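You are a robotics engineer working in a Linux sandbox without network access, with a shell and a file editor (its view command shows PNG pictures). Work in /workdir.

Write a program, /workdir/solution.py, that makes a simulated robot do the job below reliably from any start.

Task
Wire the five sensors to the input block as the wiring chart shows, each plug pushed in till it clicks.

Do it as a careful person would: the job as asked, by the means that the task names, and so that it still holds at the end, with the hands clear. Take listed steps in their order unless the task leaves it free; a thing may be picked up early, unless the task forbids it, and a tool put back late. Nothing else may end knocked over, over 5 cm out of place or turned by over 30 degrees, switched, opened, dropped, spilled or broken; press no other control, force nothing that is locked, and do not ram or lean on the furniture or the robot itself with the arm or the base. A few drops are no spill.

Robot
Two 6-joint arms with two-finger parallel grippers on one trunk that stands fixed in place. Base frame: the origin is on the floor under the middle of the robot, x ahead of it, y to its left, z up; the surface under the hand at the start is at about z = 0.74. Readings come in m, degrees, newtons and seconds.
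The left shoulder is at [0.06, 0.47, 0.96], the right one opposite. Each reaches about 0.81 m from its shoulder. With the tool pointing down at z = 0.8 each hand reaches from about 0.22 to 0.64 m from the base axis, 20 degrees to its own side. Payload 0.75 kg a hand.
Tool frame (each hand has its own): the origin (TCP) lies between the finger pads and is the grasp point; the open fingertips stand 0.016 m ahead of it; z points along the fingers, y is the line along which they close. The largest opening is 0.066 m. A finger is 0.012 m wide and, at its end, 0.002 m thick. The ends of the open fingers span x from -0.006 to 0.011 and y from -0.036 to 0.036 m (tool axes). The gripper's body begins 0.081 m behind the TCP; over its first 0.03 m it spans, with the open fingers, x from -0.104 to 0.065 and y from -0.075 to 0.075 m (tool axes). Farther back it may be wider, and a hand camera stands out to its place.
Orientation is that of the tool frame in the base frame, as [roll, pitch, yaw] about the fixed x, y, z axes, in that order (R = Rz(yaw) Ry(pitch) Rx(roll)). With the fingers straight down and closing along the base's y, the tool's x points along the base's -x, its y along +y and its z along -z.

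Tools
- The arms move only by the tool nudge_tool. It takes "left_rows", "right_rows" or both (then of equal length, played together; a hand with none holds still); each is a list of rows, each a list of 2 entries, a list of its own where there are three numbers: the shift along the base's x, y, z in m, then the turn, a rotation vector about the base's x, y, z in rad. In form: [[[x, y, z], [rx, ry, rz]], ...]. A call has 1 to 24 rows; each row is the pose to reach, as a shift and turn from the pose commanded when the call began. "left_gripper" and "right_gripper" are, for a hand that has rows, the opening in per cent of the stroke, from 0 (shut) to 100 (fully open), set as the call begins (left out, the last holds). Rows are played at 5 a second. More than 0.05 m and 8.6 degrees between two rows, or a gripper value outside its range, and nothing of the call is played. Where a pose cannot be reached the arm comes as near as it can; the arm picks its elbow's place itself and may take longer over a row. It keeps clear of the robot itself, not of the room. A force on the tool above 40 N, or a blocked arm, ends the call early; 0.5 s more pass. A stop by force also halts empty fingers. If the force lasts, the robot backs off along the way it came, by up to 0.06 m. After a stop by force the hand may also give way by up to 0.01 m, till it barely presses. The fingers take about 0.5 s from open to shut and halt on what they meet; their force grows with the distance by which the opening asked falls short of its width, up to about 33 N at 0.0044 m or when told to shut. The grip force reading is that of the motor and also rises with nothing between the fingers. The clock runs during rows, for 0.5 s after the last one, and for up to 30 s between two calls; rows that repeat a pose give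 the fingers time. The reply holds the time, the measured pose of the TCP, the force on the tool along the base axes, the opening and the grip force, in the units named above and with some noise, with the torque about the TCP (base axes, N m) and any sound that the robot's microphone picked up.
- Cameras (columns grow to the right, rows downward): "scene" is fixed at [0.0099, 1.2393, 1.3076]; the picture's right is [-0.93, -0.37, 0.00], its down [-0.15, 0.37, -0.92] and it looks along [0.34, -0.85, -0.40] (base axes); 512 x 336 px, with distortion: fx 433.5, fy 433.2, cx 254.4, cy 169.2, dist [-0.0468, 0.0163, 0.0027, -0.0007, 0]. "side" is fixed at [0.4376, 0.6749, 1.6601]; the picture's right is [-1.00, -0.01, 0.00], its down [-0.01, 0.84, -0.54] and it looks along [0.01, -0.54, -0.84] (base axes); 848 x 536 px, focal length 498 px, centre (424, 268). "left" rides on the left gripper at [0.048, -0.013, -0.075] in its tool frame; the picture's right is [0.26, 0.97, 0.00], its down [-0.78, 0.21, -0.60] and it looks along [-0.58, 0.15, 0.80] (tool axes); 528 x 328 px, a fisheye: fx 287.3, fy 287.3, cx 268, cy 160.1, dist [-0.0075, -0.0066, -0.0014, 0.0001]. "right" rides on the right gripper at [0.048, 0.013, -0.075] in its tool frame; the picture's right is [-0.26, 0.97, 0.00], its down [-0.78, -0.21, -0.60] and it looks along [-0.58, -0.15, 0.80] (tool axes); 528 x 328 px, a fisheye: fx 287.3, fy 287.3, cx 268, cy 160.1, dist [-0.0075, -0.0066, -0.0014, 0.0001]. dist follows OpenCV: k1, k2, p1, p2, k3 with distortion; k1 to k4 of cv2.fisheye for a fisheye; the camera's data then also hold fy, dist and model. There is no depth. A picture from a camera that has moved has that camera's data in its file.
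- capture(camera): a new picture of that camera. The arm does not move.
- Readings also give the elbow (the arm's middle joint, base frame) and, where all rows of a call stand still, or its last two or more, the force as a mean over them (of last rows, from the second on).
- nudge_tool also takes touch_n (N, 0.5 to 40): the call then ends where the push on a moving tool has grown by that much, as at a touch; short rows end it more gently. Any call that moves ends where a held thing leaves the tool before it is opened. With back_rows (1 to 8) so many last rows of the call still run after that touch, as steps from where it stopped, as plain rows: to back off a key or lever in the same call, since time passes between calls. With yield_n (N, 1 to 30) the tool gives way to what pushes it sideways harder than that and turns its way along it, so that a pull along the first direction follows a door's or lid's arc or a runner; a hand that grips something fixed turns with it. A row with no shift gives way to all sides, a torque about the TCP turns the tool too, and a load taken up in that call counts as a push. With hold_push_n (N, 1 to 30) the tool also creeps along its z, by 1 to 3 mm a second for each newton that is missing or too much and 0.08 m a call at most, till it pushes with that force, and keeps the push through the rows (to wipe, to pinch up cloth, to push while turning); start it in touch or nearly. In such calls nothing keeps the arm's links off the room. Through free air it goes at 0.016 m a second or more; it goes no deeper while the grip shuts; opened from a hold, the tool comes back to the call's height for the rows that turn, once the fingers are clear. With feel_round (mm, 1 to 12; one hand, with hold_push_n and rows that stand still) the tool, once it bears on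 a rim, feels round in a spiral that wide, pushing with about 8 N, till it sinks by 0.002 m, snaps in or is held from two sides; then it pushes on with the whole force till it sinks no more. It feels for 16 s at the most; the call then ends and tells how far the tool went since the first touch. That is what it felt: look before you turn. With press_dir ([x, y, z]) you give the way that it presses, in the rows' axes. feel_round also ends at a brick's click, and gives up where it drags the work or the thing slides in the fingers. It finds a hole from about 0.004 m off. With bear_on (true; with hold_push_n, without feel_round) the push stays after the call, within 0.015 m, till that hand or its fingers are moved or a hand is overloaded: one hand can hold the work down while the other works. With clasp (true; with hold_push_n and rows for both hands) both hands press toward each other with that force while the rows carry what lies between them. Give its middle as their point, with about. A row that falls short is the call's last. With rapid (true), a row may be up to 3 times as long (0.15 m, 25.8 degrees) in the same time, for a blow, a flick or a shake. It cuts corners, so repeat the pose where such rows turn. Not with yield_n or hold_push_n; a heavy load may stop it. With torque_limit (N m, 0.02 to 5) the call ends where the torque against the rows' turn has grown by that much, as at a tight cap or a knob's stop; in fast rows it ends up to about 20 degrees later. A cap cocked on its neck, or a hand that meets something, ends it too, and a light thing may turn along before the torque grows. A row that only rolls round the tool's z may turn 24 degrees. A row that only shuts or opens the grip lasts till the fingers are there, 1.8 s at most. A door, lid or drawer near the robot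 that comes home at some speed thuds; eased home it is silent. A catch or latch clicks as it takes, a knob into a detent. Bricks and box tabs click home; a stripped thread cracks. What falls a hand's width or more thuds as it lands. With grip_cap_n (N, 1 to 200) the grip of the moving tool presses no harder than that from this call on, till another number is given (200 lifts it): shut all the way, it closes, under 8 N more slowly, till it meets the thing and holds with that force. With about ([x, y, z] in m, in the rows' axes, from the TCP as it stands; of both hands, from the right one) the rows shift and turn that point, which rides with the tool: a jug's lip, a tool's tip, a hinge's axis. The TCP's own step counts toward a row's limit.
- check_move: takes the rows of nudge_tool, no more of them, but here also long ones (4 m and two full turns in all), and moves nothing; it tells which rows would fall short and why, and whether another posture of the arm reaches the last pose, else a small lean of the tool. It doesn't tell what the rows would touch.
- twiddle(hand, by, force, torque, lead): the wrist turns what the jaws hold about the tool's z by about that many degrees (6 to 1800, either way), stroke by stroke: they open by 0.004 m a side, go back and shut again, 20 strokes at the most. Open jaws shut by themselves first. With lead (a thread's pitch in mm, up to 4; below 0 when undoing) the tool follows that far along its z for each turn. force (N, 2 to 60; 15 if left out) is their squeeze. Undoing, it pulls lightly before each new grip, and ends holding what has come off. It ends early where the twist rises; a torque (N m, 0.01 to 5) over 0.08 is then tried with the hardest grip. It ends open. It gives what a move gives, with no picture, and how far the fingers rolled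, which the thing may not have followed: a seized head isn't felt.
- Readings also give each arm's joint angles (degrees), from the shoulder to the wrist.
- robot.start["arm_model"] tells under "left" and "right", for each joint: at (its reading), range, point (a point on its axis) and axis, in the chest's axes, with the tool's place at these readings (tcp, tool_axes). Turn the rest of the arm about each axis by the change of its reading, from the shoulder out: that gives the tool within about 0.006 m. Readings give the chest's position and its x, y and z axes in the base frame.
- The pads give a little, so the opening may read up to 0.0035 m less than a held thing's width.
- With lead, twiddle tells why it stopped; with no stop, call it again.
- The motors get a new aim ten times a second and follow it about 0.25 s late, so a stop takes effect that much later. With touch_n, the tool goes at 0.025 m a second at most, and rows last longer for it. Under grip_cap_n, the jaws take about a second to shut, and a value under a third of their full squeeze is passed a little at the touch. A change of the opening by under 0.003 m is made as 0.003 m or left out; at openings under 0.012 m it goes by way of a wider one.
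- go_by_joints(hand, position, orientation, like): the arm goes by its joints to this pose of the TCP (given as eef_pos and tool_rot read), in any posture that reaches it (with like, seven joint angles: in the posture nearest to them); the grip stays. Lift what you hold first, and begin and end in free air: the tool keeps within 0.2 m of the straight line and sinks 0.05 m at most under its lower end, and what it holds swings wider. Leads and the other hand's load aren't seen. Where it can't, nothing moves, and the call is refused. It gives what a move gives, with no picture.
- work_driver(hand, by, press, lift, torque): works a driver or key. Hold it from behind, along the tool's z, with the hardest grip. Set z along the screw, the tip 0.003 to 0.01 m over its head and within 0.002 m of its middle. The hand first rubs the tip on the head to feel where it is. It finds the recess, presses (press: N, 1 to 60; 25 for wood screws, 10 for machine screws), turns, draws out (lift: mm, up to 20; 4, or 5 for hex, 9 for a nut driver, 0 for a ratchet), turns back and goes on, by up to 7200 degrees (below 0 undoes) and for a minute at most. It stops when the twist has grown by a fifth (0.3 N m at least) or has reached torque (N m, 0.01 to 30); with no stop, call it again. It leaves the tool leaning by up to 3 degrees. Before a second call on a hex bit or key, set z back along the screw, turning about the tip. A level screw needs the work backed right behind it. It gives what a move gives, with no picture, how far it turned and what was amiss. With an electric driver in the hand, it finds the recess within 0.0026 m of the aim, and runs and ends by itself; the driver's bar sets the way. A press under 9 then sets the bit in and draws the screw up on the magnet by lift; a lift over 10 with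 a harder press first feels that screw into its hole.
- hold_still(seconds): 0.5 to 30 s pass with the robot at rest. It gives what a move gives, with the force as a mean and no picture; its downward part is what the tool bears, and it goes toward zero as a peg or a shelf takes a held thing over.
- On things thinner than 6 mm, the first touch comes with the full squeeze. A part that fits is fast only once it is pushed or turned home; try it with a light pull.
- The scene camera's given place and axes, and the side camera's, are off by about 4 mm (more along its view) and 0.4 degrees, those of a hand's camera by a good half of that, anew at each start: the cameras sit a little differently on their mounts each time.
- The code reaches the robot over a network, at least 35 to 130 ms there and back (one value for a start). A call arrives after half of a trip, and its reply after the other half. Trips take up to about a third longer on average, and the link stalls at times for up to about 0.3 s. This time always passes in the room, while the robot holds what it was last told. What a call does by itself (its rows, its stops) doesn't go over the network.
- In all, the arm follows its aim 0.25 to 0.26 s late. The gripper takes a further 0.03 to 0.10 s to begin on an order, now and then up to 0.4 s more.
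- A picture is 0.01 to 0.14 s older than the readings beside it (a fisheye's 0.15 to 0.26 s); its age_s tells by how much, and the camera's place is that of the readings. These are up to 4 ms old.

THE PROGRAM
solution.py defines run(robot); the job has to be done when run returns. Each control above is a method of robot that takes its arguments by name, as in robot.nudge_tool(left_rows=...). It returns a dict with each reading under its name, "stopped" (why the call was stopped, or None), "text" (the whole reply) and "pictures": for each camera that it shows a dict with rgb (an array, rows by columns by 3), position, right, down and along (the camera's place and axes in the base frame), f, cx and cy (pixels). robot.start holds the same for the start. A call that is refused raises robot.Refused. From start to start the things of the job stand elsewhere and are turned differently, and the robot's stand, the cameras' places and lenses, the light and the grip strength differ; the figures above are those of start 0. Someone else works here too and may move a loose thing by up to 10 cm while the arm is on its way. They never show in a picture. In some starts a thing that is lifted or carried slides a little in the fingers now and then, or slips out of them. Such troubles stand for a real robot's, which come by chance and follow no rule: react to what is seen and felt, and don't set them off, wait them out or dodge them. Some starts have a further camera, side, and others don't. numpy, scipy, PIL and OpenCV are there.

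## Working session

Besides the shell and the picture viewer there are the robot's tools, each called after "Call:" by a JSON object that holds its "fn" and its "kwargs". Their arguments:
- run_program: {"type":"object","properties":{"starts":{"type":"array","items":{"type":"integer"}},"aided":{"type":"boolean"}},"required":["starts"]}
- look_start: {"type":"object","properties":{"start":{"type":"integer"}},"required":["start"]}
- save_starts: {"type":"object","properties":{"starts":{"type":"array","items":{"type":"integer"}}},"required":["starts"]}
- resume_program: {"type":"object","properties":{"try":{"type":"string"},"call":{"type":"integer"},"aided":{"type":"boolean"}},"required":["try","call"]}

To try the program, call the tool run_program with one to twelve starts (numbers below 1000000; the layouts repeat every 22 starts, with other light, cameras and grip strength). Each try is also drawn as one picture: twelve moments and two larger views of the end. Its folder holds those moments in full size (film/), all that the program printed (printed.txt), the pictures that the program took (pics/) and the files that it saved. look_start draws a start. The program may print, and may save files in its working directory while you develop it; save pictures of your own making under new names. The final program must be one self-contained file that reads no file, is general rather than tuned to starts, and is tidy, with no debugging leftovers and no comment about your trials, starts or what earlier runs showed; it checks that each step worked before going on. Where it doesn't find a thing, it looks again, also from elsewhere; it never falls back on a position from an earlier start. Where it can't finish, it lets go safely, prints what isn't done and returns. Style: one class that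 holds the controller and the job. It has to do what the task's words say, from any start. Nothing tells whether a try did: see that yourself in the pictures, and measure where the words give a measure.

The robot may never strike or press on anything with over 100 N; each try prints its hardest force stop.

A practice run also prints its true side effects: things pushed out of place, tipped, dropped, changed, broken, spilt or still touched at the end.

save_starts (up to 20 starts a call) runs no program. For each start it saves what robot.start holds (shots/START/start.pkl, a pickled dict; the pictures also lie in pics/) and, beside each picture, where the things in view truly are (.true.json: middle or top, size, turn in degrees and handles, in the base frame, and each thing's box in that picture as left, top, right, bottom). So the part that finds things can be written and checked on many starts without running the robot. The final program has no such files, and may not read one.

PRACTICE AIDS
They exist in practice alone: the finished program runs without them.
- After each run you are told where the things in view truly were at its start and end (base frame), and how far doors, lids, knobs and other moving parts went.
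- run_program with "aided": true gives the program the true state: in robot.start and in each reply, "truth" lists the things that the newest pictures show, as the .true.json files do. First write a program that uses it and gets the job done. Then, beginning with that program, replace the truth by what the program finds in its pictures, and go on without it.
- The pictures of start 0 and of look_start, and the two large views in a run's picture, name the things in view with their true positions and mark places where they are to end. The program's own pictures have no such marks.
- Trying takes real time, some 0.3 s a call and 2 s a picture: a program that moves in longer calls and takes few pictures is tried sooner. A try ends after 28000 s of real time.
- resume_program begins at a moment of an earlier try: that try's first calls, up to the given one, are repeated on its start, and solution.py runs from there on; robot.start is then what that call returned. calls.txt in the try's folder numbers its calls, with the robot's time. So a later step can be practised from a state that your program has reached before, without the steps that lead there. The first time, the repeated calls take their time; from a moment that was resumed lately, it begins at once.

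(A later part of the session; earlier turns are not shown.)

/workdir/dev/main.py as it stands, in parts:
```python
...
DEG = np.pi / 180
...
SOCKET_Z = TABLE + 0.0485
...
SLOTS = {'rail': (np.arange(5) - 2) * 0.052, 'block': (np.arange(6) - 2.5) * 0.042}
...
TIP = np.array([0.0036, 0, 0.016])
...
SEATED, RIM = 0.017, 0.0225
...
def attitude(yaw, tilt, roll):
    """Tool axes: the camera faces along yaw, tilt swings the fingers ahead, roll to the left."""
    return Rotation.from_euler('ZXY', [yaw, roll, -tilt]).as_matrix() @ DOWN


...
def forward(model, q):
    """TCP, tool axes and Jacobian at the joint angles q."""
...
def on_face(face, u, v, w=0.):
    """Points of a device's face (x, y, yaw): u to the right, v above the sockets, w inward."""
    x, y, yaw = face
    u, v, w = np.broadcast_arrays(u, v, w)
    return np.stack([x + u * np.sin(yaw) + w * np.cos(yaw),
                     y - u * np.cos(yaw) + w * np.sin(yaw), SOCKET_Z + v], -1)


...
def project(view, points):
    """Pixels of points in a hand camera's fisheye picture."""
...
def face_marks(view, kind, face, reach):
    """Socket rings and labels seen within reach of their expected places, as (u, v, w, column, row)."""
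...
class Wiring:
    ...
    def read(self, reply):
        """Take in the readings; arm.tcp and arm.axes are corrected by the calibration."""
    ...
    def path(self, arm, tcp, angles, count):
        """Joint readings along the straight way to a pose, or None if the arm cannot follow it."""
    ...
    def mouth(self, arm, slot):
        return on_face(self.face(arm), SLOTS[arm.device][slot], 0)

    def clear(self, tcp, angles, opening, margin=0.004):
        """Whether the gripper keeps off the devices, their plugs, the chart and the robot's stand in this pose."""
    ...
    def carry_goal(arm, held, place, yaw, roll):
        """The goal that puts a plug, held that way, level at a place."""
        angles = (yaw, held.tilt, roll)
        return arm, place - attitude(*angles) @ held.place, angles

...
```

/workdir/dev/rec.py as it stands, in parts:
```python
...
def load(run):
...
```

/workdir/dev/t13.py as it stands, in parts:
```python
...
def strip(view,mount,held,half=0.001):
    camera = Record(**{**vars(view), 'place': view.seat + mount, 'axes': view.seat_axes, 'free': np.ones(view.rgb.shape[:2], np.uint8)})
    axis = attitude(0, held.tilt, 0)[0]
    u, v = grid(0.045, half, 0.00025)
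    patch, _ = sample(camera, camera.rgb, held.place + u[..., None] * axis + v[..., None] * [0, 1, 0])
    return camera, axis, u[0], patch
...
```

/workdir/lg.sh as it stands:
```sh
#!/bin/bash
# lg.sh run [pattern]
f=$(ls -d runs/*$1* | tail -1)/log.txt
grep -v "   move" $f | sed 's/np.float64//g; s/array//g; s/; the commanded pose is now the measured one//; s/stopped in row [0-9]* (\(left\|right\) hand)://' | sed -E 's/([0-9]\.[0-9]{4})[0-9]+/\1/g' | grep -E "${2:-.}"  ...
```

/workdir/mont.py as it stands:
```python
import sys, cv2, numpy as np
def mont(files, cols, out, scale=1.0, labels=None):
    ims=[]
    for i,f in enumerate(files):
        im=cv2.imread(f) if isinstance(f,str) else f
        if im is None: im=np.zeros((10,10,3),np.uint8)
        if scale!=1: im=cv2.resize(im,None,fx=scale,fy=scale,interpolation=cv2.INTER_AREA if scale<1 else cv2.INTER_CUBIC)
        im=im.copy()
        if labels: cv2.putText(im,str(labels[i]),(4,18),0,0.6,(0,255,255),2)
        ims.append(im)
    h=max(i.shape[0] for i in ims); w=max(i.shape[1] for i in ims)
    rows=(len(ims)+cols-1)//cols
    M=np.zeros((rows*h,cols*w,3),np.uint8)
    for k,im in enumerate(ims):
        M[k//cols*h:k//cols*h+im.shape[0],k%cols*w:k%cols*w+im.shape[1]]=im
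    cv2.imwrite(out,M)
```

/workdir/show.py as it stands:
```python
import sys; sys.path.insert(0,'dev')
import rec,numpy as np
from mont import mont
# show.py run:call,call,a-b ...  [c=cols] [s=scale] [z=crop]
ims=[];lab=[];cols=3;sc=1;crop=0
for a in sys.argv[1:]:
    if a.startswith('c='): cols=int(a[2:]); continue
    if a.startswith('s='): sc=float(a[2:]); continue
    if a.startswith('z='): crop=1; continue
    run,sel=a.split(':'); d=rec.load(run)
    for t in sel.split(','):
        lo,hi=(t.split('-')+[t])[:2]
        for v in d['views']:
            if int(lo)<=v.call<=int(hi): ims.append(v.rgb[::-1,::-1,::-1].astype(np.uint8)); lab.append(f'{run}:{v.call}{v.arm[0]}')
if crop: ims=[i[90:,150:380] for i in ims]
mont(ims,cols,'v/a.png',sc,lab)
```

Call:
{"fn": "run_program", "kwargs": {"starts": [4,21,0], "aided": true}}

```text
start 4: the program ran to its end; ended at 760 s after 538 calls; force stops 0; side effects: none; picture: runs/014_start4/film.png
truly, at the start (base frame, m): sensor lead middle [0.298, 0.085, 0.743]; sensor plug middle [0.299, 0.42, 0.747], turned 0.0 degrees; sensor plug middle [0.297, -0.249, 0.747], turned -179.0 degrees; sensor lead middle [0.343, 0.125, 0.743]; sensor plug middle [0.334, 0.46, 0.747], turned -178.0 degrees; sensor plug middle [0.354, -0.21, 0.747], turned -178.0 degrees; sensor lead middle [0.461, -0.032, 0.743]; sensor plug middle [0.476, 0.302, 0.747], turned 180.0 degrees; sensor plug middle [0.444, -0.367, 0.747], turned 177.0 degrees; sensor lead middle [0.397, 0.101, 0.744]; sensor plug middle [0.407, 0.43, 0.746], turned 2.0 degrees; sensor plug middle [0.436, -0.226, 0.748], turned -161.0 degrees; sensor lead middle [0.417, 0.035, 0.743]; sensor plug middle [0.442, 0.368, 0.746], turned 176.0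 degrees; sensor plug middle [0.396, -0.295, 0.746], turned -16.0 degrees
truly, at the end (base frame, m): sensor lead middle [0.387, -0.008, 0.762]; sensor plug middle [0.5, 0.243, 0.79], turned -88.0 degrees; sensor plug middle [0.5, -0.26, 0.789], turned -176.0 degrees; sensor lead middle [0.393, 0.086, 0.765]; sensor plug middle [0.5, 0.347, 0.79], turned -89.0 degrees; sensor plug middle [0.5, -0.176, 0.791], turned -53.0 degrees; sensor lead middle [0.416, 0.037, 0.761]; sensor plug middle [0.499, 0.191, 0.79], turned -92.0 degrees; sensor plug middle [0.5, -0.134, 0.79], turned -90.0 degrees; sensor lead middle [0.383, 0.152, 0.756]; sensor plug middle [0.499, 0.399, 0.789], turned 86.0 degrees; sensor plug middle [0.5, -0.091, 0.789], turned 92.0 degrees; sensor lead middle [0.377, 0.128, 0.757]; sensor plug middle [0.499, 0.296, 0.789], turned 84.0 degrees; sensor plug middle [0.5, -0.05, 0.79], turned 90.0 degrees; wiring chart middle [0.708, 0.178, 0.873], turned -81.0 degrees
[82] NO CLICK left 0.0 0.0
[84] LAY DOWN left [0.367 0.399 0.765]
[95] stray left [0.366 0.4   0.747] [0.369 0.4   0.747]
[119] NO CLICK left 0.0 0.0
[121] LAY DOWN left [0.337 0.519 0.765]
[132] stray left [0.336 0.52  0.747] [0.337 0.523 0.747]
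[292] NO CLICK left 0.0 0.0
[301] NO CLICK left 0.0 0.0
[311] NO CLICK left 0.0018 0.0
[320] NO CLICK left -0.0018 0.0
[322] LAY DOWN left [0.367 0.399 0.765]
[333] stray left [0.365 0.4   0.747] [0.364 0.4   0.747]
[357] NO CLICK left 0.0 0.0
[366] NO CLICK left 0.0 0.0

start 21: the program ran to its end; ended at 43 s after 37 calls; force stops 0; side effects: none; picture: runs/014_start21/film.png
truly, at the start (base frame, m): sensor lead middle [0.419, 0.118, 0.743]; sensor plug middle [0.401, 0.452, 0.747], turned 3.0 degrees; sensor plug middle [0.436, -0.216, 0.747], turned -176.0 degrees; sensor lead middle [0.536, 0.233, 0.743]; sensor plug middle [0.488, 0.561, 0.746], turned -179.0 degrees; sensor plug middle [0.601, -0.095, 0.746], turned 8.0 degrees; sensor lead middle [0.486, 0.155, 0.743]; sensor plug middle [0.48, 0.49, 0.747], turned 0.0 degrees; sensor plug middle [0.49, -0.18, 0.747], turned -179.0 degrees; sensor lead middle [0.526, 0.193, 0.744]; sensor plug middle [0.521, 0.527, 0.746], turned -176.0 degrees; sensor plug middle [0.521, -0.141, 0.746], turned -1.0 degrees; sensor lead middle [0.562, 0.098, 0.744]; sensor plug middle [0.582, 0.432, 0.746], turned 180.0 degrees; sensor plug middle [0.543, -0.236, 0.746], turned -3.0 degrees
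truly, at the end (base frame, m): sensor lead middle [0.419, 0.118, 0.743]; sensor plug middle [0.401, 0.452, 0.747], turned 3.0 degrees; sensor plug middle [0.436, -0.216, 0.747], turned -176.0 degrees; sensor lead middle [0.536, 0.233, 0.743]; sensor plug middle [0.488, 0.561, 0.746], turned -179.0 degrees; sensor plug middle [0.601, -0.095, 0.746], turned 8.0 degrees; sensor lead middle [0.486, 0.155, 0.743]; sensor plug middle [0.48, 0.49, 0.747], turned 0.0 degrees; sensor plug middle [0.49, -0.18, 0.747], turned -179.0 degrees; sensor lead middle [0.526, 0.193, 0.744]; sensor plug middle [0.521, 0.527, 0.746], turned -176.0 degrees; sensor plug middle [0.521, -0.141, 0.746], turned -1.0 degrees; sensor lead middle [0.562, 0.098, 0.744]; sensor plug middle [0.582, 0.432, 0.746], turned 180.0 degrees; sensor plug middle [0.543, -0.236, 0.746], turned -3.0 degrees
[35] Not wired: BEAM, GUARD, AIR, DISC, SPEED (a socket of the block is out of reach).

start 0: the program ran to its end; ended at 645 s after 438 calls; force stops 0; side effects: none; picture: runs/014_start0/film.png
truly, at the start (base frame, m): sensor lead middle [0.353, 0.096, 0.744]; sensor plug middle [0.396, 0.426, 0.746], turned 170.0 degrees; sensor plug middle [0.34, -0.238, 0.746], turned -2.0 degrees; sensor lead middle [0.368, 0.173, 0.743]; sensor plug middle [0.346, 0.498, 0.747], turned -11.0 degrees; sensor plug middle [0.387, -0.158, 0.747], turned -176.0 degrees; sensor lead middle [0.484, 0.014, 0.743]; sensor plug middle [0.526, 0.346, 0.747], turned 175.0 degrees; sensor plug middle [0.429, -0.316, 0.747], turned 172.0 degrees; sensor lead middle [0.405, 0.098, 0.743]; sensor plug middle [0.411, 0.432, 0.747], turned 178.0 degrees; sensor plug middle [0.399, -0.237, 0.747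], turned -3.0 degrees; sensor lead middle [0.453, 0.078, 0.744]; sensor plug middle [0.449, 0.412, 0.746], turned 2.0 degrees; sensor plug middle [0.51, -0.242, 0.747], turned -145.0 degrees
truly, at the end (base frame, m): sensor lead middle [0.446, 0.135, 0.766]; sensor plug middle [0.549, 0.397, 0.79], turned 91.0 degrees; sensor plug middle [0.548, -0.125, 0.79], turned 91.0 degrees; sensor lead middle [0.435, 0.043, 0.765]; sensor plug middle [0.549, 0.293, 0.789], turned -8.0 degrees; sensor plug middle [0.549, -0.21, 0.79], turned 124.0 degrees; sensor lead middle [0.432, 0.204, 0.758]; sensor plug middle [0.549, 0.449, 0.789], turned 87.0 degrees; sensor plug middle [0.549, -0.042, 0.789], turned -101.0 degrees; sensor lead middle [0.403, 0.081, 0.756]; sensor plug middle [0.55, 0.241, 0.79], turned -60.0 degrees; sensor plug middle [0.549, -0.084, 0.789], turned -141.0 degrees; sensor lead middle [0.407, 0.149, 0.756]; sensor plug middle [0.549, 0.345, 0.789], turned -85.0 degrees; sensor plug middle [0.55, 0.0, 0.79], turned -91.0 degrees
[76] LAY DOWN right [ 0.381 -0.325  0.765]
[87] stray right [ 0.382 -0.322  0.747] [ 0.384 -0.326  0.747]
[104] LAY DOWN right [ 0.426 -0.205  0.765]
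[115] stray right [ 0.424 -0.205  0.747] [ 0.427 -0.21   0.747]
[335] NO CLICK left 0.0 0.0
```

```bash
cd /workdir && ./lg.sh 014_start4 "." 170 | sed -n 1,140p | grep -v "survey" | head -120
```

```text
[9] left [-0.0033  0.0011  0.0015] 0.8569 [0.5137 0.3078 0.        ]
[9] right [-0.0011 -0.0001  0.0027] 0.7150 [ 0.5080 -0.1303 -0.0698]
[11] left 8 [ 0.5199  0.3018 -0.0164] [ 0.   -0.1  -0.1  -0.57 -0.7  -0.02]
[12] right 10 [ 0.5079 -0.1582 -0.0111] [-0.    0.26  0.2  -1.09  2.41 -0.3 ]
[14] left 8 [ 0.5235  0.2922 -0.0081] [-0.    0.04  0.12 -0.01 -2.27 -1.06]
[15] right 10 [ 0.5061 -0.1589 -0.0158] [ 0.    0.12  0.2  -0.69  2.64 -0.25]
[17] left 7 [ 0.5214  0.2947 -0.0006] [-0.   -0.02  0.05  0.2  -1.88 -0.67]
[18] right 10 [ 0.5057 -0.1559 -0.    ] [-0.    0.27 -0.14 -0.47  2.99 -1.15]
[20] left 6 [0.5214 0.296  0.0058] [ 0.    0.09  0.1   0.12 -1.94 -0.28]
[21] right 6 [ 0.5058 -0.1564 -0.0044] [ 0.    0.32 -0.25 -0.51  3.09 -0.9 ]
[23] left 4 [0.5212 0.296  0.0058] [-0.    0.07  0.13  0.12 -1.96 -0.26]
[24] right 4 [ 0.5058 -0.1564 -0.0027] [-0.    0.32 -0.18 -0.51  3.02 -0.95]
[26] left 4 [0.5218 0.2953 0.0069] [-0.    0.14 -0.08  0.16 -1.82 -0.31]
[27] right 6 [ 0.5053 -0.1572 -0.0011] [-0.    0.11  0.12 -0.49  2.85 -0.98]
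[34] [0.94 0.93 0.94 0.94 0.93] [0.26 0.47 0.3  0.21 0.24] [0 1 2 3 4]
[35] ===== AIR 1
[45] pick left (([0.4485, 0.3662, 0.747 ]), 87, (0.91)) 0.14 (([87., 10., -6.]), (0.024))
[51]   lowest 0.0002 gap 0.0117 [-6.  1.  6.]
[52]   place [ 0.6  1.1 11.2] ends [ 0.4 -1.1]
[58] tug [((0.0212), (0.668)), ((0.0179), (0.601))]
[60] pick right (([ 0.3916, -0.2749,  0.747 ]), -102, (0.91)) 0.0 (([-102.,   10.,    0.]), (0.024))
[66]   lowest -0.0011 gap 0.0117 [-2.  0. 14.]
[67]   place [ 0.   0.8 10.3] ends [ 0.3 -0.8]
[74] firm left [-0.5 -0. ] 0.0117
[75] firm right [-0. -0.] 0.0117
[76] push left 2 0.033   [-33.5  -0.5   0.6] [-0.1 -0.1 -0.1] [-6.  3.  2.]
[77] push left 2 0.0305   [-30.4  -2.2   0.3] [-0.1  0.1 -0.2] [-8.  3.  2.]
[78] push left 2 0.028   [-28.7  -0.2  -1.3] [-0.2 -0.  -0.2] [-7.  3.  2.]
[79] push left 2 0   [-25.9  -1.   -1.3] [ 0.2 -0.3  0.3] [-14.   4.   6.]
[80] push left 2 5   [-25.8  -1.2  -1.4] [ 0.4 -0.5  0.3] [-16.   4.   6.]
[81] push left 2 10   [-25.7  -1.3  -1.5] [ 0.3 -0.5  0.3] [-19.   1.   5.]
[82] NO CLICK left 0.0 0.0
[84] firm left [-1.3 -0. ] 0.0117
[84] LAY DOWN left [0.367 0.399 0.765]
[95] stray left [0.366 0.4   0.747] [0.369 0.4   0.747]
[97] pick left (([0.3675, 0.401 , 0.747 ]), 90, (0.9)) 0.0 (([90., 10.,  0.]), (0.024))
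[103]   lowest 0.0003 gap 0.0117 [-2. -1. 14.]
[104]   place [-1.1 -1.2 10.6] ends [ 0.8 -0.9]
[111] firm left [-0.3 -0. ] 0.0117
[112] firm right [-0.5  0.2] 0.0117
[113] push left 2 0.033   [-33.1  -0.3   0.1] [-0.  -0.1 -0. ] [-6.  2.  2.]
[114] push left 2 0.0305   [-30.7   0.7   1.1] [-0.1  0.1 -0.3] [-6.  2.  1.]
[115] push left 2 0.028   [-27.1   0.8   0.5] [0.  0.  0.1] [-5.  2.  1.]
[116] push left 2 0   [-26.2   0.   -1.5] [ 0.2 -0.5  0.4] [-15.   5.   6.]
[117] push left 2 5   [-26.1  -0.2  -1.6] [ 0.4 -0.9  0.5] [-20.   6.   6.]
[118] push left 2 10   [-25.4  -0.4  -2.4] [ 0.7 -0.9  0.5] [-15.   4.   3.]
[119] NO CLICK left 0.0 0.0
[121] firm left [-1.5  0.2] 0.0117
[121] LAY DOWN left [0.337 0.519 0.765]
[132] stray left [0.336 0.52  0.747] [0.337 0.523 0.747]
[134] pick left (([0.3361, 0.5221, 0.747 ]), 89, (0.9)) 0.0 (([89., 10.,  0.]), (0.024))
[140]   lowest 0.0 gap 0.0117 [-8. -1. 18.]
[141]   place [ 0.   0.4 10.6] ends [ 0.6 -1.1]
[148] firm left [0.  0.3] 0.0117
[149] firm right [-0.5  0.2] 0.0117
[150] push left 2 0.033   [-32.5   0.8  -0.5] [ 0.1 -0.1 -0.1] [-6.  3.  1.]
[151] push left 2 0.0305   [-29.6   1.    0.2] [ 0.1 -0.1  0.3] [-6.  3.  2.]
[152] push left 2 0.028   [-28.    0.4   0.6] [ 0.1 -0.   0.3] [-7.  3.  1.]
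[153] push left 2 0   [-26.1  -0.8  -0.2] [ 0.2 -0.4  0.1] [-14.   4.   6.]
[154] push left 2 5   [-26.   -1.   -0.3] [ 0.1 -0.5  0.1] [-12.   2.   7.]
[155] push left 2 10   [-22.5  -0.7  -0. ] [-0.   0.2 -0.1] [-14.   3.   1.]
[156] push left 2 14   [-20.8  -0.6  -0.2] [-0.2  0.1  0. ] [-18.   3.   1.]
[157] push left 2 18   [-18.3  -0.5   0.2] [-0.7  0.3  0. ] [-19.   0.  -3.]
[158] push left 2 22  snap [-16.5  -0.5   0.4] [-0.6  0.3  0.1] [-30.   4.  -0.]
[162] released left 2 [[-6.94, -7.86], [0.14, 0.14]]
[163] push right 0 0.033   [-34.5   0.6   2.1] [-0.2  0.1  0.2] [-4. -4.  1.]
[164] push right 0 0.0305   [-31.7   1.   -1.8] [ 0.3 -0.1 -0.1] [-5. -5.  0.]
[165] push right 0 0.028   [-29.    0.3   0.4] [ 0.3 -0.2 -0.1] [-8. -9.  0.]
[166] push right 0 0   [-23.5   0.5   0.4] [-0.1 -0.4 -0.1] [-12. -12.   3.]
[167] push right 0 5   [-21.2   0.6  -0.2] [-0.3  0.1 -0. ] [-1.  6.  5.]
[168] push right 0 10   [-20.7  -0.3  -0.2] [ 0.1  0.1 -0.3] [-15.  -5.   1.]
[169] push right 0 14   [-19.4  -0.6   0.1] [-0.   0.1 -0.4] [-26. -13.   1.]
[170] push right 0 18   [-17.2  -0.6   0. ] [-0.   0.3 -0.3] [-24.  -8.   1.]
[171] push right 0 22  snap [-14.4  -1.1   0.2] [ 0.2  0.5 -0.5] [-26.  -4.   1.]
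[175] released right 0 [[-5.01, -5.97], [0.17, 0.16]]
[175] ===== BEAM 2
[185] pick right (([ 0.3689, -0.1372,  0.747 ]), -107, (0.91)) 0.0 (([-107.,   10.,    0.]), (0.024))
[191]   lowest -0.0018 gap 0.0124 [3. 6. 9.]
[192]   place [-0.2  0.  10.4] ends [ 0.6 -0.2]
[198] tug [((0.0224), (0.655))]
[200] pick left (([0.4245, 0.4875, 0.747 ]), 70, (0.9)) 0.0 (([70., 10.,  0.]), (0.024))
[206]   lowest 0.0001 gap 0.0117 [-0. -0.  9.]
[207]   place [ 0.2  0.9 10.4] ends [-0.4 -2. ]
[215] firm left [-0.5 -0.2] 0.0117
[216] firm right [-0.5 -0. ] 0.0117
[217] push left 0 0.033   [-35.   -1.3   0.2] [ 0.  -0.1  0.1] [-6.  1.  2.]
[218] push left 0 0.0305   [-31.1   0.5  -0.2] [0.1 0.1 0.1] [-7.  1.  1.]
[219] push left 0 0.028   [-27.9  -0.3  -0.6] [-0.4  0.1 -0.3] [-7.  1.  1.]
[220] push left 0 0   [-24.9  -0.3  -0.7] [-0.1 -0.3  0.1] [-11.   2.   4.]
[221] push left 0 5   [-24.5  -0.4  -0.4] [-0.1 -0.5  0.1] [-14.   1.   5.]
[222] push left 0 10   [-21.6  -0.8  -0.3] [-0.1 -0.1  0. ] [-17.   1.  -2.]
[223] push left 0 14   [-20.6  -0.8  -0.1] [-0.1 -0.1  0. ] [-23.   1.   0.]
[224] push left 0 18   [-19.4  -0.7  -0.3] [-0.3 -0.1  0.1] [-27.   1.   3.]
[225] push left 0 22  snap [-15.   -0.7   0.8] [-0.2  0.7  0.1] [-26.   0.   2.]
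[229] released left 0 [[-6.89, -7.94], [0.17, 0.14]]
[230] push right 1 0.033   [-34.2   0.    1.1] [-0.2 -0.1 -0. ] [-8. -8.  1.]
[231] push right 1 0.0305   [-30.8   0.2  -1.3] [ 0.3 -0.2 -0. ] [-4. -4.  0.]
[232] push right 1 0.028   [-28.3   0.   -0.2] [-0.   0.1 -0.1] [-6. -6.  1.]
[233] push right 1 0   [-23.6   0.9  -0.2] [-0.1 -0.  -0. ] [-9. -9.  2.]
[234] push right 1 5   [-22.1   0.    0.2] [ 0.3  0.  -0.1] [-8. -3.  1.]
[235] push right 1 10   [-19.8  -0.3  -0. ] [ 0.3  0.2 -0. ] [-15.  -6.   0.]
[236] push right 1 14  snap [-15.4  -0.8  -0. ] [ 0.4  0.4 -0.1] [-19.  -6.  -1.]
[240] released right 1 [[-5.16, 9.88], [0.16, 0.19]]
[240] ===== SPEED 3
[250] pick right (([ 0.4344, -0.3672,  0.747 ]), -93, (0.91)) 0.0 (([-93.,  10.,   0.]), (0.024))
[256]   lowest -0.001 gap 0.0126 [-1.  2. 10.]
[257]   place [-0.9 -0.2 10.7] ends [1.5 0.7]
[266] tug [((0.0273), (0.668))]
[268] pick left (([0.4819, 0.2699, 0.747 ]), 88, (0.72)) 0.56 (([ 88.,  10., -12.]), (0.024))
[274]   lowest 0.0003 gap 0.0119 [-9.  4.  6.]
[275]   place [-1.2  0.7 13.2] ends [2.8 1.2]
[283] firm left [-0.3  0.2] 0.0117
[284] firm right [0. 0.] 0.0117
[285] push left 4 0.033   [-34.3  -0.4  -0.5] [ 0.3  0.2 -0.1] [-7.  4.  1.]
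[286] push left 4 0.0305   [-29.3  -0.2   0.4] [0.3 0.1 0.2] [-7.  4.  1.]
[287] push left 4 0.028   [-28.3  -0.1   0.3] [-0.2  0.   0.2] [-5.  3.  2.]
[288] push left 4 0   [-25.4  -0.7  -0.3] [ 0.3 -0.5  0.3] [-14.   8.   5.]
[289] push left 4 5   [-24.3  -0.7  -0.7] [ 0.2 -0.6  0.2] [-14.   5.   4.]
[290] push left 4 10   [-23.4  -0.8  -0.7] [-0.  -0.5  0.1] [-15.   3.   3.]
[291] push left 4 14   [-22.9  -1.   -0.8] [-0.  -0.4  0.1] [-23.   6.   2.]
```

```bash
cd /workdir && ./lg.sh 014_start4 "push left|NO CL|released|firm" 150 | sed -n 42,200p | grep -v "0.033 \|0.0305"; python3 show.py 014_start4:74,75,84,162,175,229 c=3 s=1
```

```text
[223] push left 0 14   [-20.6  -0.8  -0.1] [-0.1 -0.1  0. ] [-23.   1.   0.]
[224] push left 0 18   [-19.4  -0.7  -0.3] [-0.3 -0.1  0.1] [-27.   1.   3.]
[225] push left 0 22  snap [-15.   -0.7   0.8] [-0.2  0.7  0.1] [-26.   0.   2.]
[229] released left 0 [[-6.89, -7.94], [0.17, 0.14]]
[240] released right 1 [[-5.16, 9.88], [0.16, 0.19]]
[283] firm left [-0.3  0.2] 0.0117
[284] firm right [0. 0.] 0.0117
[287] push left 4 0.028   [-28.3  -0.1   0.3] [-0.2  0.   0.2] [-5.  3.  2.]
[288] push left 4 0   [-25.4  -0.7  -0.3] [ 0.3 -0.5  0.3] [-14.   8.   5.]
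[289] push left 4 5   [-24.3  -0.7  -0.7] [ 0.2 -0.6  0.2] [-14.   5.   4.]
[290] push left 4 10   [-23.4  -0.8  -0.7] [-0.  -0.5  0.1] [-15.   3.   3.]
[291] push left 4 14   [-22.9  -1.   -0.8] [-0.  -0.4  0.1] [-23.   6.   2.]
[292] NO CLICK left 0.0 0.0
[294] firm left [-0.8  0.7] 0.0117
[297] push left 4 0.028   [-28.5   0.1   0.3] [ 0.2 -0.3  0. ] [-6.  4.  1.]
[298] push left 4 0   [-25.7  -0.4  -0.2] [ 0.3 -0.5  0.1] [-12.   7.   4.]
[299] push left 4 5   [-24.5  -0.3  -0.1] [-0.  -0.4  0.1] [-14.   5.   5.]
[300] push left 4 10   [-23.7  -0.6  -0.4] [-0.2 -0.3  0.1] [-17.   3.   2.]
[301] NO CLICK left 0.0 0.0
[303] firm left [-0.8  0.7] 0.0117
[306] push left 4 0.028   [-28.3  -0.8   1.7] [ 0.1  0.1 -0.2] [-7.  4. -0.]
[307] push left 4 0   [-26.5  -0.6   1. ] [-0.2 -0.5  0.3] [-10.   7.   2.]
[308] push left 4 5   [-24.4  -0.4   1.1] [-0.3 -0.7  0.4] [-17.   7.   3.]
[309] push left 4 10   [-23.5  -0.9   0.9] [-0.2 -0.5  0.3] [-14.   3.   2.]
[310] push left 4 14   [-22.8  -0.8   0.8] [-0.3 -0.4  0.3] [-21.   5.   0.]
[311] NO CLICK left 0.0018 0.0
[313] firm left [-0.5  0.3] 0.0117
[316] push left 4 0.028   [-29.3  -0.2  -1.4] [-0.   0.  -0.1] [-7.  4.  1.]
[317] push left 4 0   [-27.6  -1.5  -2.3] [ 0.1 -0.6  0.2] [-16.   8.   5.]
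[318] push left 4 5   [-27.6  -1.7  -2.7] [ 0.  -0.8  0.4] [-20.   8.   6.]
[319] push left 4 10   [-24.2  -0.8  -2.6] [-0.1 -0.2  0.4] [-20.   5.   2.]
[320] NO CLICK left -0.0018 0.0
[322] firm left [-1.8  0.5] 0.0117
[349] firm left [-0.2  0.3] 0.0117
[350] firm right [0. 0.] 0.0117
[353] push left 4 0.028   [-28.    0.2  -1.1] [ 0.1 -0.5  0.1] [-8.  6.  1.]
[354] push left 4 0   [-25.3  -1.1  -0.8] [-0.1 -0.6  0.2] [-13.   6.   3.]
[355] push left 4 5   [-25.3  -1.4  -1.2] [-0.4 -0.8  0.4] [-9.  2.  4.]
[356] push left 4 10   [-25.6  -1.7  -1.3] [-0.4 -0.8  0.4] [-21.   5.   2.]
[357] NO CLICK left 0.0 0.0
[359] firm left [-0.2  0.2] 0.0117
[362] push left 4 0.028   [-28.2   0.6   0.9] [ 0.3 -0.1 -0.2] [-7.  4.  2.]
[363] push left 4 0   [-25.3  -1.5  -2.1] [-0.2 -0.7  0.3] [-11.   7.   2.]
[364] push left 4 5   [-25.2  -1.9  -2.3] [ 0.  -0.7  0.2] [-7.  1.  3.]
[365] push left 4 10   [-25.3  -2.2  -2.4] [-0.1 -0.7  0.3] [-14.   2.   3.]
[366] NO CLICK left 0.0 0.0
[368] firm left [-0.2  0.3] 0.0117
[371] push left 4 0.028   [-27.6  -0.4   3.3] [ 0.1 -0.1 -0.1] [-7.  5.  2.]
[372] push left 4 0   [-23.2  -0.4   1.7] [ 0.1 -0.3  0.1] [-12.   8.   5.]
[373] push left 4 5   [-22.1  -0.7   1.7] [ 0.  -0.3  0.2] [-13.   5.   2.]
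[374] push left 4 10   [-20.1  -1.    1.5] [-0.1 -0.1  0.3] [-20.   7.   3.]
[375] push left 4 14   [-19.6  -1.1   1.4] [-0.2 -0.1  0.3] [-26.   7.   3.]
[376] push left 4 18  snap [-16.1  -1.    1.1] [-0.3  0.3  0.3] [-20.   1.   1.]
[380] released left 4 [[-5.12, -6.06], [0.13, 0.14]]
[393] released right 2 [[-4.48, -5.47], [0.15, 0.17]]
[432] firm left [0.  0.3] 0.0126
[433] firm right [0. 0.] 0.0126
[436] push left 1 0.028   [-28.   -0.6   0.9] [-0.1  0.1  0.1] [-6.  2.  0.]
[437] push left 1 0   [-25.2  -1.   -0.1] [-0.  -0.5 -0.2] [-13.   3.   5.]
[438] push left 1 5   [-23.7  -1.    0.2] [ 0.2 -0.6 -0.2] [-11.   2.   3.]
[439] push left 1 10   [-22.3  -0.7  -0. ] [-0.1 -0.5 -0.2] [-17.   1.   1.]
[440] push left 1 14   [-21.5  -0.8  -0.1] [ 0.1 -0.4 -0.2] [-20.   3.   2.]
[441] push left 1 18   [-20.4  -0.6  -0. ] [-0.  -0.5 -0.1] [-28.   2.  -1.]
[442] push left 1 22  snap [-15.2  -0.5   1.8] [-0.   0.5 -0.3] [-28.   1.  -2.]
[446] released left 1 [[-5.65, -6.71], [0.13, 0.14]]
[459] released right 3 [[-4.41, 9.95], [0.17, 0.2]]
[498] firm left [ 0. -0.] 0.0126
[499] firm right [0.  0.3] 0.0126
[502] push left 3 0.028   [-29.6  -0.1  -0. ] [ 0.1 -0.   0.3] [-6.  4.  1.]
[503] push left 3 0   [-26.1   0.3  -2.1] [ 0.3 -0.7  0.4] [-15.   6.   4.]
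[504] push left 3 5   [-23.1  -0.1  -2.1] [-0.3 -0.3  0.3] [-17.   4.   2.]
[505] push left 3 10   [-22.7  -0.3  -2. ] [-0.3 -0.3  0.2] [-17.   2.   1.]
[506] push left 3 14   [-21.8  -0.5  -1.9] [-0.1 -0.1  0.2] [-18.   2.   2.]
[507] push left 3 18   [-16.5  -0.3   0.3] [-0.7  0.5 -0. ] [-20.   1.  -0.]
[508] push left 3 22  snap [-14.6  -0.9   1. ] [-0.7  0.4  0.1] [-33.   5.   1.]
[512] released left 3 [[-6.15, -6.99], [0.14, 0.14]]
[524] released right 5 [[-5.93, 9.91], [0.17, 0.2]]
```

View /workdir/v/a.png

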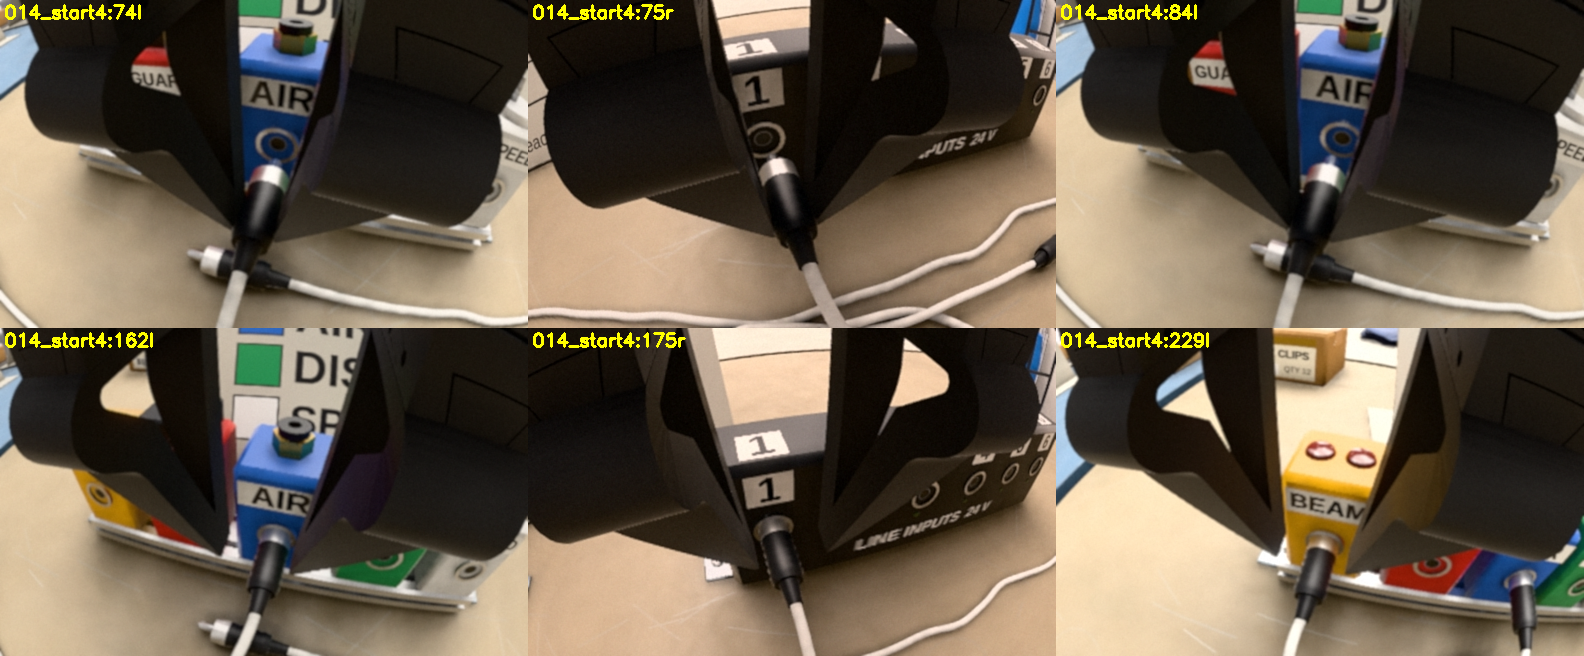

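```bash
cd /workdir && cat > dev/t14.py <<'EOF'
import sys,re; sys.path.insert(0,'dev'); sys.path.insert(0,'.')
from main import *; import rec
def ring(view,kind,face,slot):
    v=Record(**{**vars(view),'free':np.ones(view.rgb.shape[:2],np.uint8)})
    m=face_marks(v,kind,face,0.004); out=[]
    for r in m[np.abs(m[:,0]-SLOTS[kind][slot])<1e-6]:
        f=lambda x: project(view,on_face(face,r[0]+x[0],r[1]+x[1],r[2]))-r[3:]
        out.append((round(r[1],3),(least_squares(f,[0,0],x_scale=1e-3).x*1e3).round(1).tolist()))
    return out
for run in sys.argv[1:]:
    d=rec.load(run); log=open(d['run']+'/log.txt').read().replace('np.float64','')
    pushes=[(int(m[1]),m[2],int(m[3]),m[4],m[5],np.array(m[6].split(),float)) for m in re.finditer(r'\[(\d+)\] push (\w+) (\d) ([\d.]+) (.*?)\[([-\d. ]+)\]',log)]
    for side,kind in (('left','rail'),('right','block')):
      for v in d['views']:
        if getattr(v,'tag','')!='held' or v.arm!=side: continue
        face=d['extra']['faces'][kind]; A=d['arms'][side]
        tcp,axes,_=forward(A.model,v.q+A.offset); p=tcp+axes@v.held.place
        if abs(p[2]-SOCKET_Z)>0.008 or face[0]-p[0]>0.05: continue
        nxt=[x for x in pushes if x[0]>v.call and x[1]==side]
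        seq=[]
        for x in nxt:
            if seq and x[0]!=seq[-1][0]+1: break
            seq.append(x)
        if not seq or seq[0][0]>v.call+25: continue
        z=[x for x in seq if x[3]=='0'][0]
        print(run[-2:],side[0],v.call,seq[0][2],ring(v,kind,face,seq[0][2]),'ends',(v.held.ends*1e3).round(1),'F0',z[5],'end',seq[-1][5],seq[-1][3],seq[-1][4].strip()[-4:])
EOF
python3 dev/t14.py 014_start4 014_start0 | sed 's/np.float64//g'
```

```text
t4 l 74 2 [] ends [ 0.4 -1.1] F0 [-25.9  -1.   -1.3] end [-25.7  -1.3  -1.5] 10 
t4 l 111 2 [((0.023), [0.8, 0.2])] ends [ 0.8 -0.9] F0 [-26.2   0.   -1.5] end [-25.4  -0.4  -2.4] 10 
t4 l 148 2 [] ends [ 0.6 -1.1] F0 [-26.1  -0.8  -0.2] end [-16.5  -0.5   0.4] 22 snap
t4 l 215 0 [((0.023), [1.4, 0.1])] ends [-0.4 -2. ] F0 [-24.9  -0.3  -0.7] end [-15.   -0.7   0.8] 22 snap
t4 l 283 4 [((0.0), [-0.4, -0.5])] ends [2.8 1.2] F0 [-25.4  -0.7  -0.3] end [-22.9  -1.   -0.8] 14 
t4 l 294 4 [((0.0), [-0.8, -0.6])] ends [2.8 1.2] F0 [-25.7  -0.4  -0.2] end [-23.7  -0.6  -0.4] 10 
t4 l 303 4 [((0.0), [-0.3, -0.8])] ends [2.8 1.2] F0 [-26.5  -0.6   1. ] end [-22.8  -0.8   0.8] 14 
t4 l 313 4 [((0.0), [-0.5, -0.8])] ends [2.8 1.2] F0 [-27.6  -1.5  -2.3] end [-24.2  -0.8  -2.6] 10 
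t4 l 349 4 [((0.0), [-0.5, -0.4])] ends [ 2.1 -0.6] F0 [-25.3  -1.1  -0.8] end [-25.6  -1.7  -1.3] 10 
t4 l 359 4 [((0.0), [-0.6, -0.4])] ends [ 2.1 -0.6] F0 [-25.3  -1.5  -2.1] end [-25.3  -2.2  -2.4] 10 
t4 l 368 4 [((0.0), [-0.4, -0.6])] ends [ 2.1 -0.6] F0 [-23.2  -0.4   1.7] end [-16.1  -1.    1.1] 18 snap
t4 l 432 1 [((0.023), [-0.3, 0.2])] ends [ 0.3 -1.2] F0 [-25.2  -1.   -0.1] end [-15.2  -0.5   1.8] 22 snap
t4 l 498 3 [((0.023), [-0.2, 0.2])] ends [ 0.5 -0.7] F0 [-26.1   0.3  -2.1] end [-14.6  -0.9   1. ] 22 snap
t4 r 149 0 [((0.023), [-0.1, 0.1])] ends [ 0.3 -0.8] F0 [-23.5   0.5   0.4] end [-14.4  -1.1   0.2] 22 snap
t4 r 216 1 [((0.023), [0.4, -0.2])] ends [ 0.6 -0.2] F0 [-23.6   0.9  -0.2] end [-15.4  -0.8  -0. ] 14 snap
t4 r 433 3 [((0.023), [0.1, -0.0])] ends [1.  0.2] F0 [-24.4   0.4  -0.1] end [-15.4  -1.1   1.5] 22 snap
t4 r 499 5 [((0.023), [2.1, 0.2])] ends [ 0.5 -0.5] F0 [-24.2   0.3  -0.5] end [-15.7  -0.2  -0.5] 18 snap
t0 l 131 2 [] ends [ 0.5 -0.4] F0 [-23.7  -0.3   0.1] end [-16.1  -0.9  -0.2] 22 snap
t0 l 199 0 [((0.023), [-0.1, 0.3])] ends [1.6 1.1] F0 [-24.9  -0.3  -1. ] end [-17.2  -0.3   0.2] 22 snap
t0 l 263 4 [((0.0), [-0.4, -0.2])] ends [-0.2 -0.3] F0 [-23.5  -0.6   0.6] end [-15.4  -0.5   0.3] 18 snap
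t0 l 327 1 [] ends [1.1 0.5] F0 [-24.9   0.2  -0.5] end [-24.   -0.4  -0.8] 10 
t0 l 337 1 [((0.023), [-0.5, 0.1])] ends [1.1 0.5] F0 [-24.4  -0.7  -0.4] end [-16.9  -0.7   0.2] 22 snap
t0 l 400 3 [] ends [0.6 0. ] F0 [-23.5  -0.5  -0.6] end [-15.8  -0.8  -0.3] 18 snap
t0 r 132 0 [] ends [-0.6 -1.6] F0 [-22.8  -1.4  -1. ] end [-14.1  -0.8   0. ] 18 snap
t0 r 200 1 [] ends [-0.3 -0.8] F0 [-23.2  -0.6  -1.2] end [-14.2  -0.3  -1.7] 14 snap
t0 r 264 2 [((0.023), [0.5, 0.1])] ends [-0.6 -1.6] F0 [-23.3   0.   -1. ] end [-13.9  -0.5  -1.1] 18 snap
t0 r 328 3 [((0.0), [-0.2, -0.6]), ((0.023), [0.7, -0.1])] ends [-1.4 -2.3] F0 [-22.2  -0.2  -0. ] end [-14.7  -0.2  -0.3] 14 snap
t0 r 401 5 [((0.0), [0.3, -0.6]), ((0.023), [0.2, -0.2])] ends [-0.7 -1.5] F0 [-21.5  -0.2  -0.5] end [-14.   -0.3  -0.7] 14 snap
```

```bash
cd /workdir && cat > dev/t15.py <<'EOF'
import sys,re,glob,numpy as np
rows=[]
for run in sys.argv[1:]:
    log=open(f'runs/{run}/log.txt').read()
    P=[(int(m[1]),m[2],int(m[3]),m[4],m[5],np.array(m[6].split(),float)) for m in re.finditer(r'\[(\d+)\] push (\w+) (\d) ([\d.]+) (.*?)\[([-\d. ]+)\]',log)]
    for i,p in enumerate(P):
        if p[3]=='0.033' and not re.search(r'\[%d\] NO CLICK'%(p[0]-3),log):
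            e=np.array([x[5] for x in P[i:i+4]])+[[33,0,0],[30.5,0,0],[28,0,0],[22,0,0]]
            rows.append((p[1],e))
E=np.array([e for _,e in rows]); print(len(E))
print('mean',E.mean(0).round(2)); print('rms',np.sqrt((E**2).mean(0)).round(2))
R=np.stack([E[:,0],E[:,1]+0.7*E[:,0],E[:,2]+0.7*(E[:,0]+E[:,1])],1)
print('raw rms',np.sqrt((R**2).mean(0)).round(2))
for k in range(3): print(np.round(R[:,:,k].T@R[:,:,k]/len(R),2))
EOF
python3 dev/t15.py 014_start4 014_start0; ./lg.sh 014_start0 "pick|lowest|place|firm|LAY|tug|=====" 150 | head -40
```

```text
23
mean [[-1.04 -0.24  0.1 ]
 [-0.49 -0.09 -0.03]
 [-0.32 -0.03  0.03]
 [-2.28 -0.27 -0.54]]
rms [[1.39 0.75 0.92]
 [1.03 0.84 0.97]
 [0.82 0.65 0.62]
 [2.6  0.63 0.83]]
raw rms [[1.39 0.75 0.92]
 [1.79 1.14 0.98]
 [2.09 1.29 1.07]]
[[1.92 2.21 2.45]
 [2.21 3.21 3.56]
 [2.45 3.56 4.39]]
[[0.56 0.63 0.57]
 [0.63 1.31 1.32]
 [0.57 1.32 1.67]]
[[0.85 0.31 0.31]
 [0.31 0.97 0.88]
 [0.31 0.88 1.15]]
[35] ===== AIR 1
[45] pick right (([ 0.5123, -0.2401,  0.747 ]), -58, (0.93)) 0.0 (([-58.,  17.,   0.]), (0.024))
[51]   lowest -0.0017 gap 0.0118 [-9. -4.  5.]
[52]   place [ 0.1 -0.5 11.3] ends [-0.1 -1.2]
[59] tug [((0.0169), (0.666))]
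[61] pick left (([0.4585, 0.3997, 0.747 ]), 93, (0.92)) 0.0 (([93., 10.,  0.]), (0.024))
[67]   lowest -0.0008 gap 0.0118 [-3. -0. 10.]
[68]   place [-1.4 -1.  10.7] ends [ 0.5 -0.4]
[75] firm left [-0.   0.2] 0.0118
[76] firm right [-0. 11.] 0.0118
[76] LAY DOWN right [ 0.381 -0.325  0.765]
[89] pick right (([ 0.3839, -0.3268,  0.747 ]), -83, (0.92)) 0.0 (([-83.,  17.,   0.]), (0.024))
[95]   lowest -0.0011 gap 0.0118 [-4.  1. 12.]
[96]   place [-0.2  3.2 11.5] ends [-1.3 -2.6]
[103] firm left [-0.2  0. ] 0.0118
[104] firm right [-0.2 12. ] 0.0118
[104] LAY DOWN right [ 0.426 -0.205  0.765]
[117] pick right (([ 0.4272, -0.2097,  0.747 ]), -77, (0.92)) 0.0 (([-77.,  17.,   0.]), (0.024))
[123]   lowest -0.0007 gap 0.0122 [ 0. -1.  7.]
[124]   place [-0.1  0.2 11.1] ends [-0.6 -1.6]
[131] firm left [-0.3 -0. ] 0.0118
[132] firm right [-0. -0.] 0.0122
[157] ===== BEAM 2
[167] pick right (([ 0.4313, -0.3146,  0.747 ]), -97, (0.91)) 0.0 (([-97.,  17.,   0.]), (0.024))
[173]   lowest -0.0018 gap 0.0125 [-6. -3.  4.]
[174]   place [-0.6  0.6 12. ] ends [-0.3 -0.8]
[182] tug [((0.0254), (0.676))]
[184] pick left (([0.5338, 0.3249, 0.747 ]), 84, (0.86)) 0.56 (([ 84.,  10., -12.]), (0.024))
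[190]   lowest -0.0008 gap 0.012 [-7.  3.  4.]
[191]   place [-0.9  1.5 13.1] ends [1.6 1.1]
[199] firm left [-0. -0.] 0.012
[200] firm right [-0.3  0.2] 0.0125
[224] ===== SPEED 3
[234] pick right (([ 0.401 , -0.2355,  0.747 ]), -91, (0.92)) 0.0 (([-91.,  17.,   0.]), (0.024))
[240]   lowest -0.001 gap 0.0125 [-2. -1.  7.]
[241]   place [-0.8  2.1 11.5] ends [-0.6 -1.6]
[247] tug [((0.0229), (0.673))]
[249] pick left (([0.4194, 0.4148, 0.747 ]), 88, (0.91)) 0.0 (([88., 10.,  0.]), (0.0217))
[255]   lowest -0.0009 gap 0.0125 [-8.  1.  8.]
[256]   place [-0.9  2.7 10.7] ends [-0.2 -0.3]
```

```bash
cd /workdir && cat > dev/t16.py <<'EOF'
import sys,pickle; sys.path.insert(0,'dev'); sys.path.insert(0,'.')
import main; from main import *; import rec
def wiring(run):
    d=rec.load(run); r=Record(start=d['start']); w=Wiring(r); w.faces=d['extra']['faces']; w.chart=d['extra']['chart']
    for arm,a in zip(w.arms,d['extra']['arms']):
        for k in ('offset','mount','twist','free','camera'): setattr(arm,k,a.get(k))
    w.read(d['start']); return w,d
if __name__=='__main__':
  w,d=wiring(sys.argv[1]); arm=w.right; arm.slot=int(sys.argv[2]); print(w.faces,w.chart,np.degrees(arm.offset).round(1))
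  model=arm.model; span=np.linalg.norm(model.points[[1,4]]-model.points[2],axis=1).sum(); print(span, model.points.round(3), model.tcp, np.degrees(model.low), np.degrees(model.high))
  for tilt in range(10,65,5):
    line=''
    for roll in range(10,70,5):
        held=Record(place=TIP-[0,0,0.006]+0.004*attitude(0,tilt*DEG,0)[0],tilt=tilt*DEG)
        _,tcp,an=w.carry_goal(arm,held,w.mouth(arm,arm.slot)-[SEATED,0,0],w.face(arm)[2],roll*DEG)
        t=tcp+[0.008,0,0]; wrist=t+attitude(*an)@model.axes.T@(model.points[4]-model.tcp)
        way=w.path(Record(model=model,q=model.q,offset=0,tcp=model.tcp,axes=model.axes),t,an,5)
        line+=f" {'c' if w.clear(tcp,an,0.024,0.002) else '-'}{(span-np.linalg.norm(wrist-model.points[1]))*1e3:4.0f}/{way[-1][4]/DEG if way else 0:3.0f}"
    print(tilt,line)
EOF
python3 dev/t16.py 014_start21 0
```

```text
{'rail': array([ 0.61604453,  0.39111889, -0.00483887]), 'block': array([ 0.61038656, -0.04584876,  0.01612432])} [0.81896707 0.11857256 0.16353226] [ 0.   0.2 -0.4  2.5 -0.2  1.6]
0.6058569823669078 [[ 0.06  -0.47   0.912]
 [ 0.06  -0.47   0.96 ]
 [ 0.178 -0.3    1.185]
 [ 0.292 -0.135  1.185]
 [ 0.349 -0.053  1.185]
 [ 0.348 -0.054  1.08 ]] [ 0.3471 -0.056   0.9852] [-173.85408441 -102.85408441    3.14591559 -173.85408441 -103.85408441
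 -173.85408441] [173.85408441  68.85408441 176.85408441 173.85408441 124.85408441
 173.85408441]
10  c -99/  0 c -87/  0 c -76/  0 c -64/  0 - -54/  0 - -44/  0 - -36/  0 - -28/  0 - -22/  0 - -17/  0 - -13/  0 - -10/  0
15  c -87/  0 c -75/  0 c -63/  0 c -52/  0 c -41/  0 c -32/  0 c -23/  0 c -16/  0 c  -9/  0 -  -4/  0 -   0/  0 -   3/  0
20  c -75/  0 c -63/  0 c -51/  0 c -40/  0 c -30/  0 c -20/  0 c -12/  0 c  -4/  0 c   2/  0 -   7/  0 -  11/  0 -  14/  0
25  c -64/  0 c -52/  0 c -40/  0 c -30/  0 c -19/  0 c -10/  0 c  -2/  0 c   6/  0 c  12/  0 -  17/  0 -  21/  0 -  23/  0
30  c -53/  0 c -42/  0 c -31/  0 c -20/  0 c -10/  0 c  -1/  0 c   7/  0 c  14/  0 c  20/  0 c  25/  0 -  29/  0 -  31/  0
35  c -44/  0 c -33/  0 c -23/  0 c -12/  0 c  -3/  0 c   6/  0 c  14/  0 c  20/ 16 c  26/ 10 c  31/  7 -  35/ 10 -  37/ 15
40  c -36/  0 c -26/  0 c -16/  0 c  -6/  0 c   3/  0 c  11/  0 c  19/  0 c  25/ 11 c  31/  5 c  35/ -2 c  38/  8 -  41/ 14
45  c -30/  0 c -20/  0 c -10/  0 c  -1/  0 c   7/  0 c  15/  0 c  22/  0 c  28/ 11 c  33/  7 c  37/  0 c  40/-11 c  42/-15
50  c -24/  0 c -15/  0 c  -6/  0 c   2/  0 c   9/  0 c  16/  0 c  23/  0 c  28/ 15 c  33/ 13 c  37/  0 c  40/-16 c  42/  0
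55  c -20/  0 c -12/  0 c  -4/  0 c   3/  0 c  10/  0 c  16/  0 c  22/  0 c  27/  0 c  31/  0 c  35/  0 c  37/  0 c  39/  0
60  c -18/  0 c -11/  0 c  -4/  0 c   3/  0 c   9/  0 c  14/  0 c  19/  0 c  24/  0 c  27/  0 c  30/  0 c  32/  0 c  34/  0
```

```bash
cd /workdir && cat > dev/t17.py <<'EOF'
from t16 import *
w,d=wiring('014_start21'); arm=w.right; arm.slot=0; model=arm.model
print(np.degrees(model.q), model.lines.round(2)); print(d['start']['arm_model']['right'].keys())
wide=Record(**{**vars(model),'low':model.low-9,'high':model.high+9})
for tilt,roll in ((25,40),(25,45),(25,50),(30,35),(30,40),(30,45),(30,50),(35,35),(35,40),(35,45),(40,35),(40,40),(45,35),(45,40)):
    held=Record(place=TIP-[0,0,0.006]+0.004*attitude(0,tilt*DEG,0)[0],tilt=tilt*DEG); line=''
    for out in (0.048,0.017,0.009):
        _,tcp,an=w.carry_goal(arm,held,w.mouth(arm,arm.slot)-[out,0,0],w.face(arm)[2],roll*DEG)
        way=w.path(Record(model=wide,q=model.q,offset=0,tcp=model.tcp,axes=model.axes),tcp,an,40)
        line+=f"{np.degrees(way[-1]).round().astype(int) if way else None!s:36}"
    print(tilt,roll,line)
EOF
cd dev >/dev/null; cd ..; PYTHONPATH=dev python3 dev/t17.py
```

```text
Traceback (most recent call last):
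  File "/workdir/dev/t17.py", line 1, in <module>
    from t16 import *
  File "/workdir/dev/t16.py", line 2, in <module>
    import main; from main import *; import rec
    ^^^^^^^^^^^
  File "/workdir/dev/main.py", line 6, in <module>
    import cv2
ModuleNotFoundError: No module named 'cv2'
```

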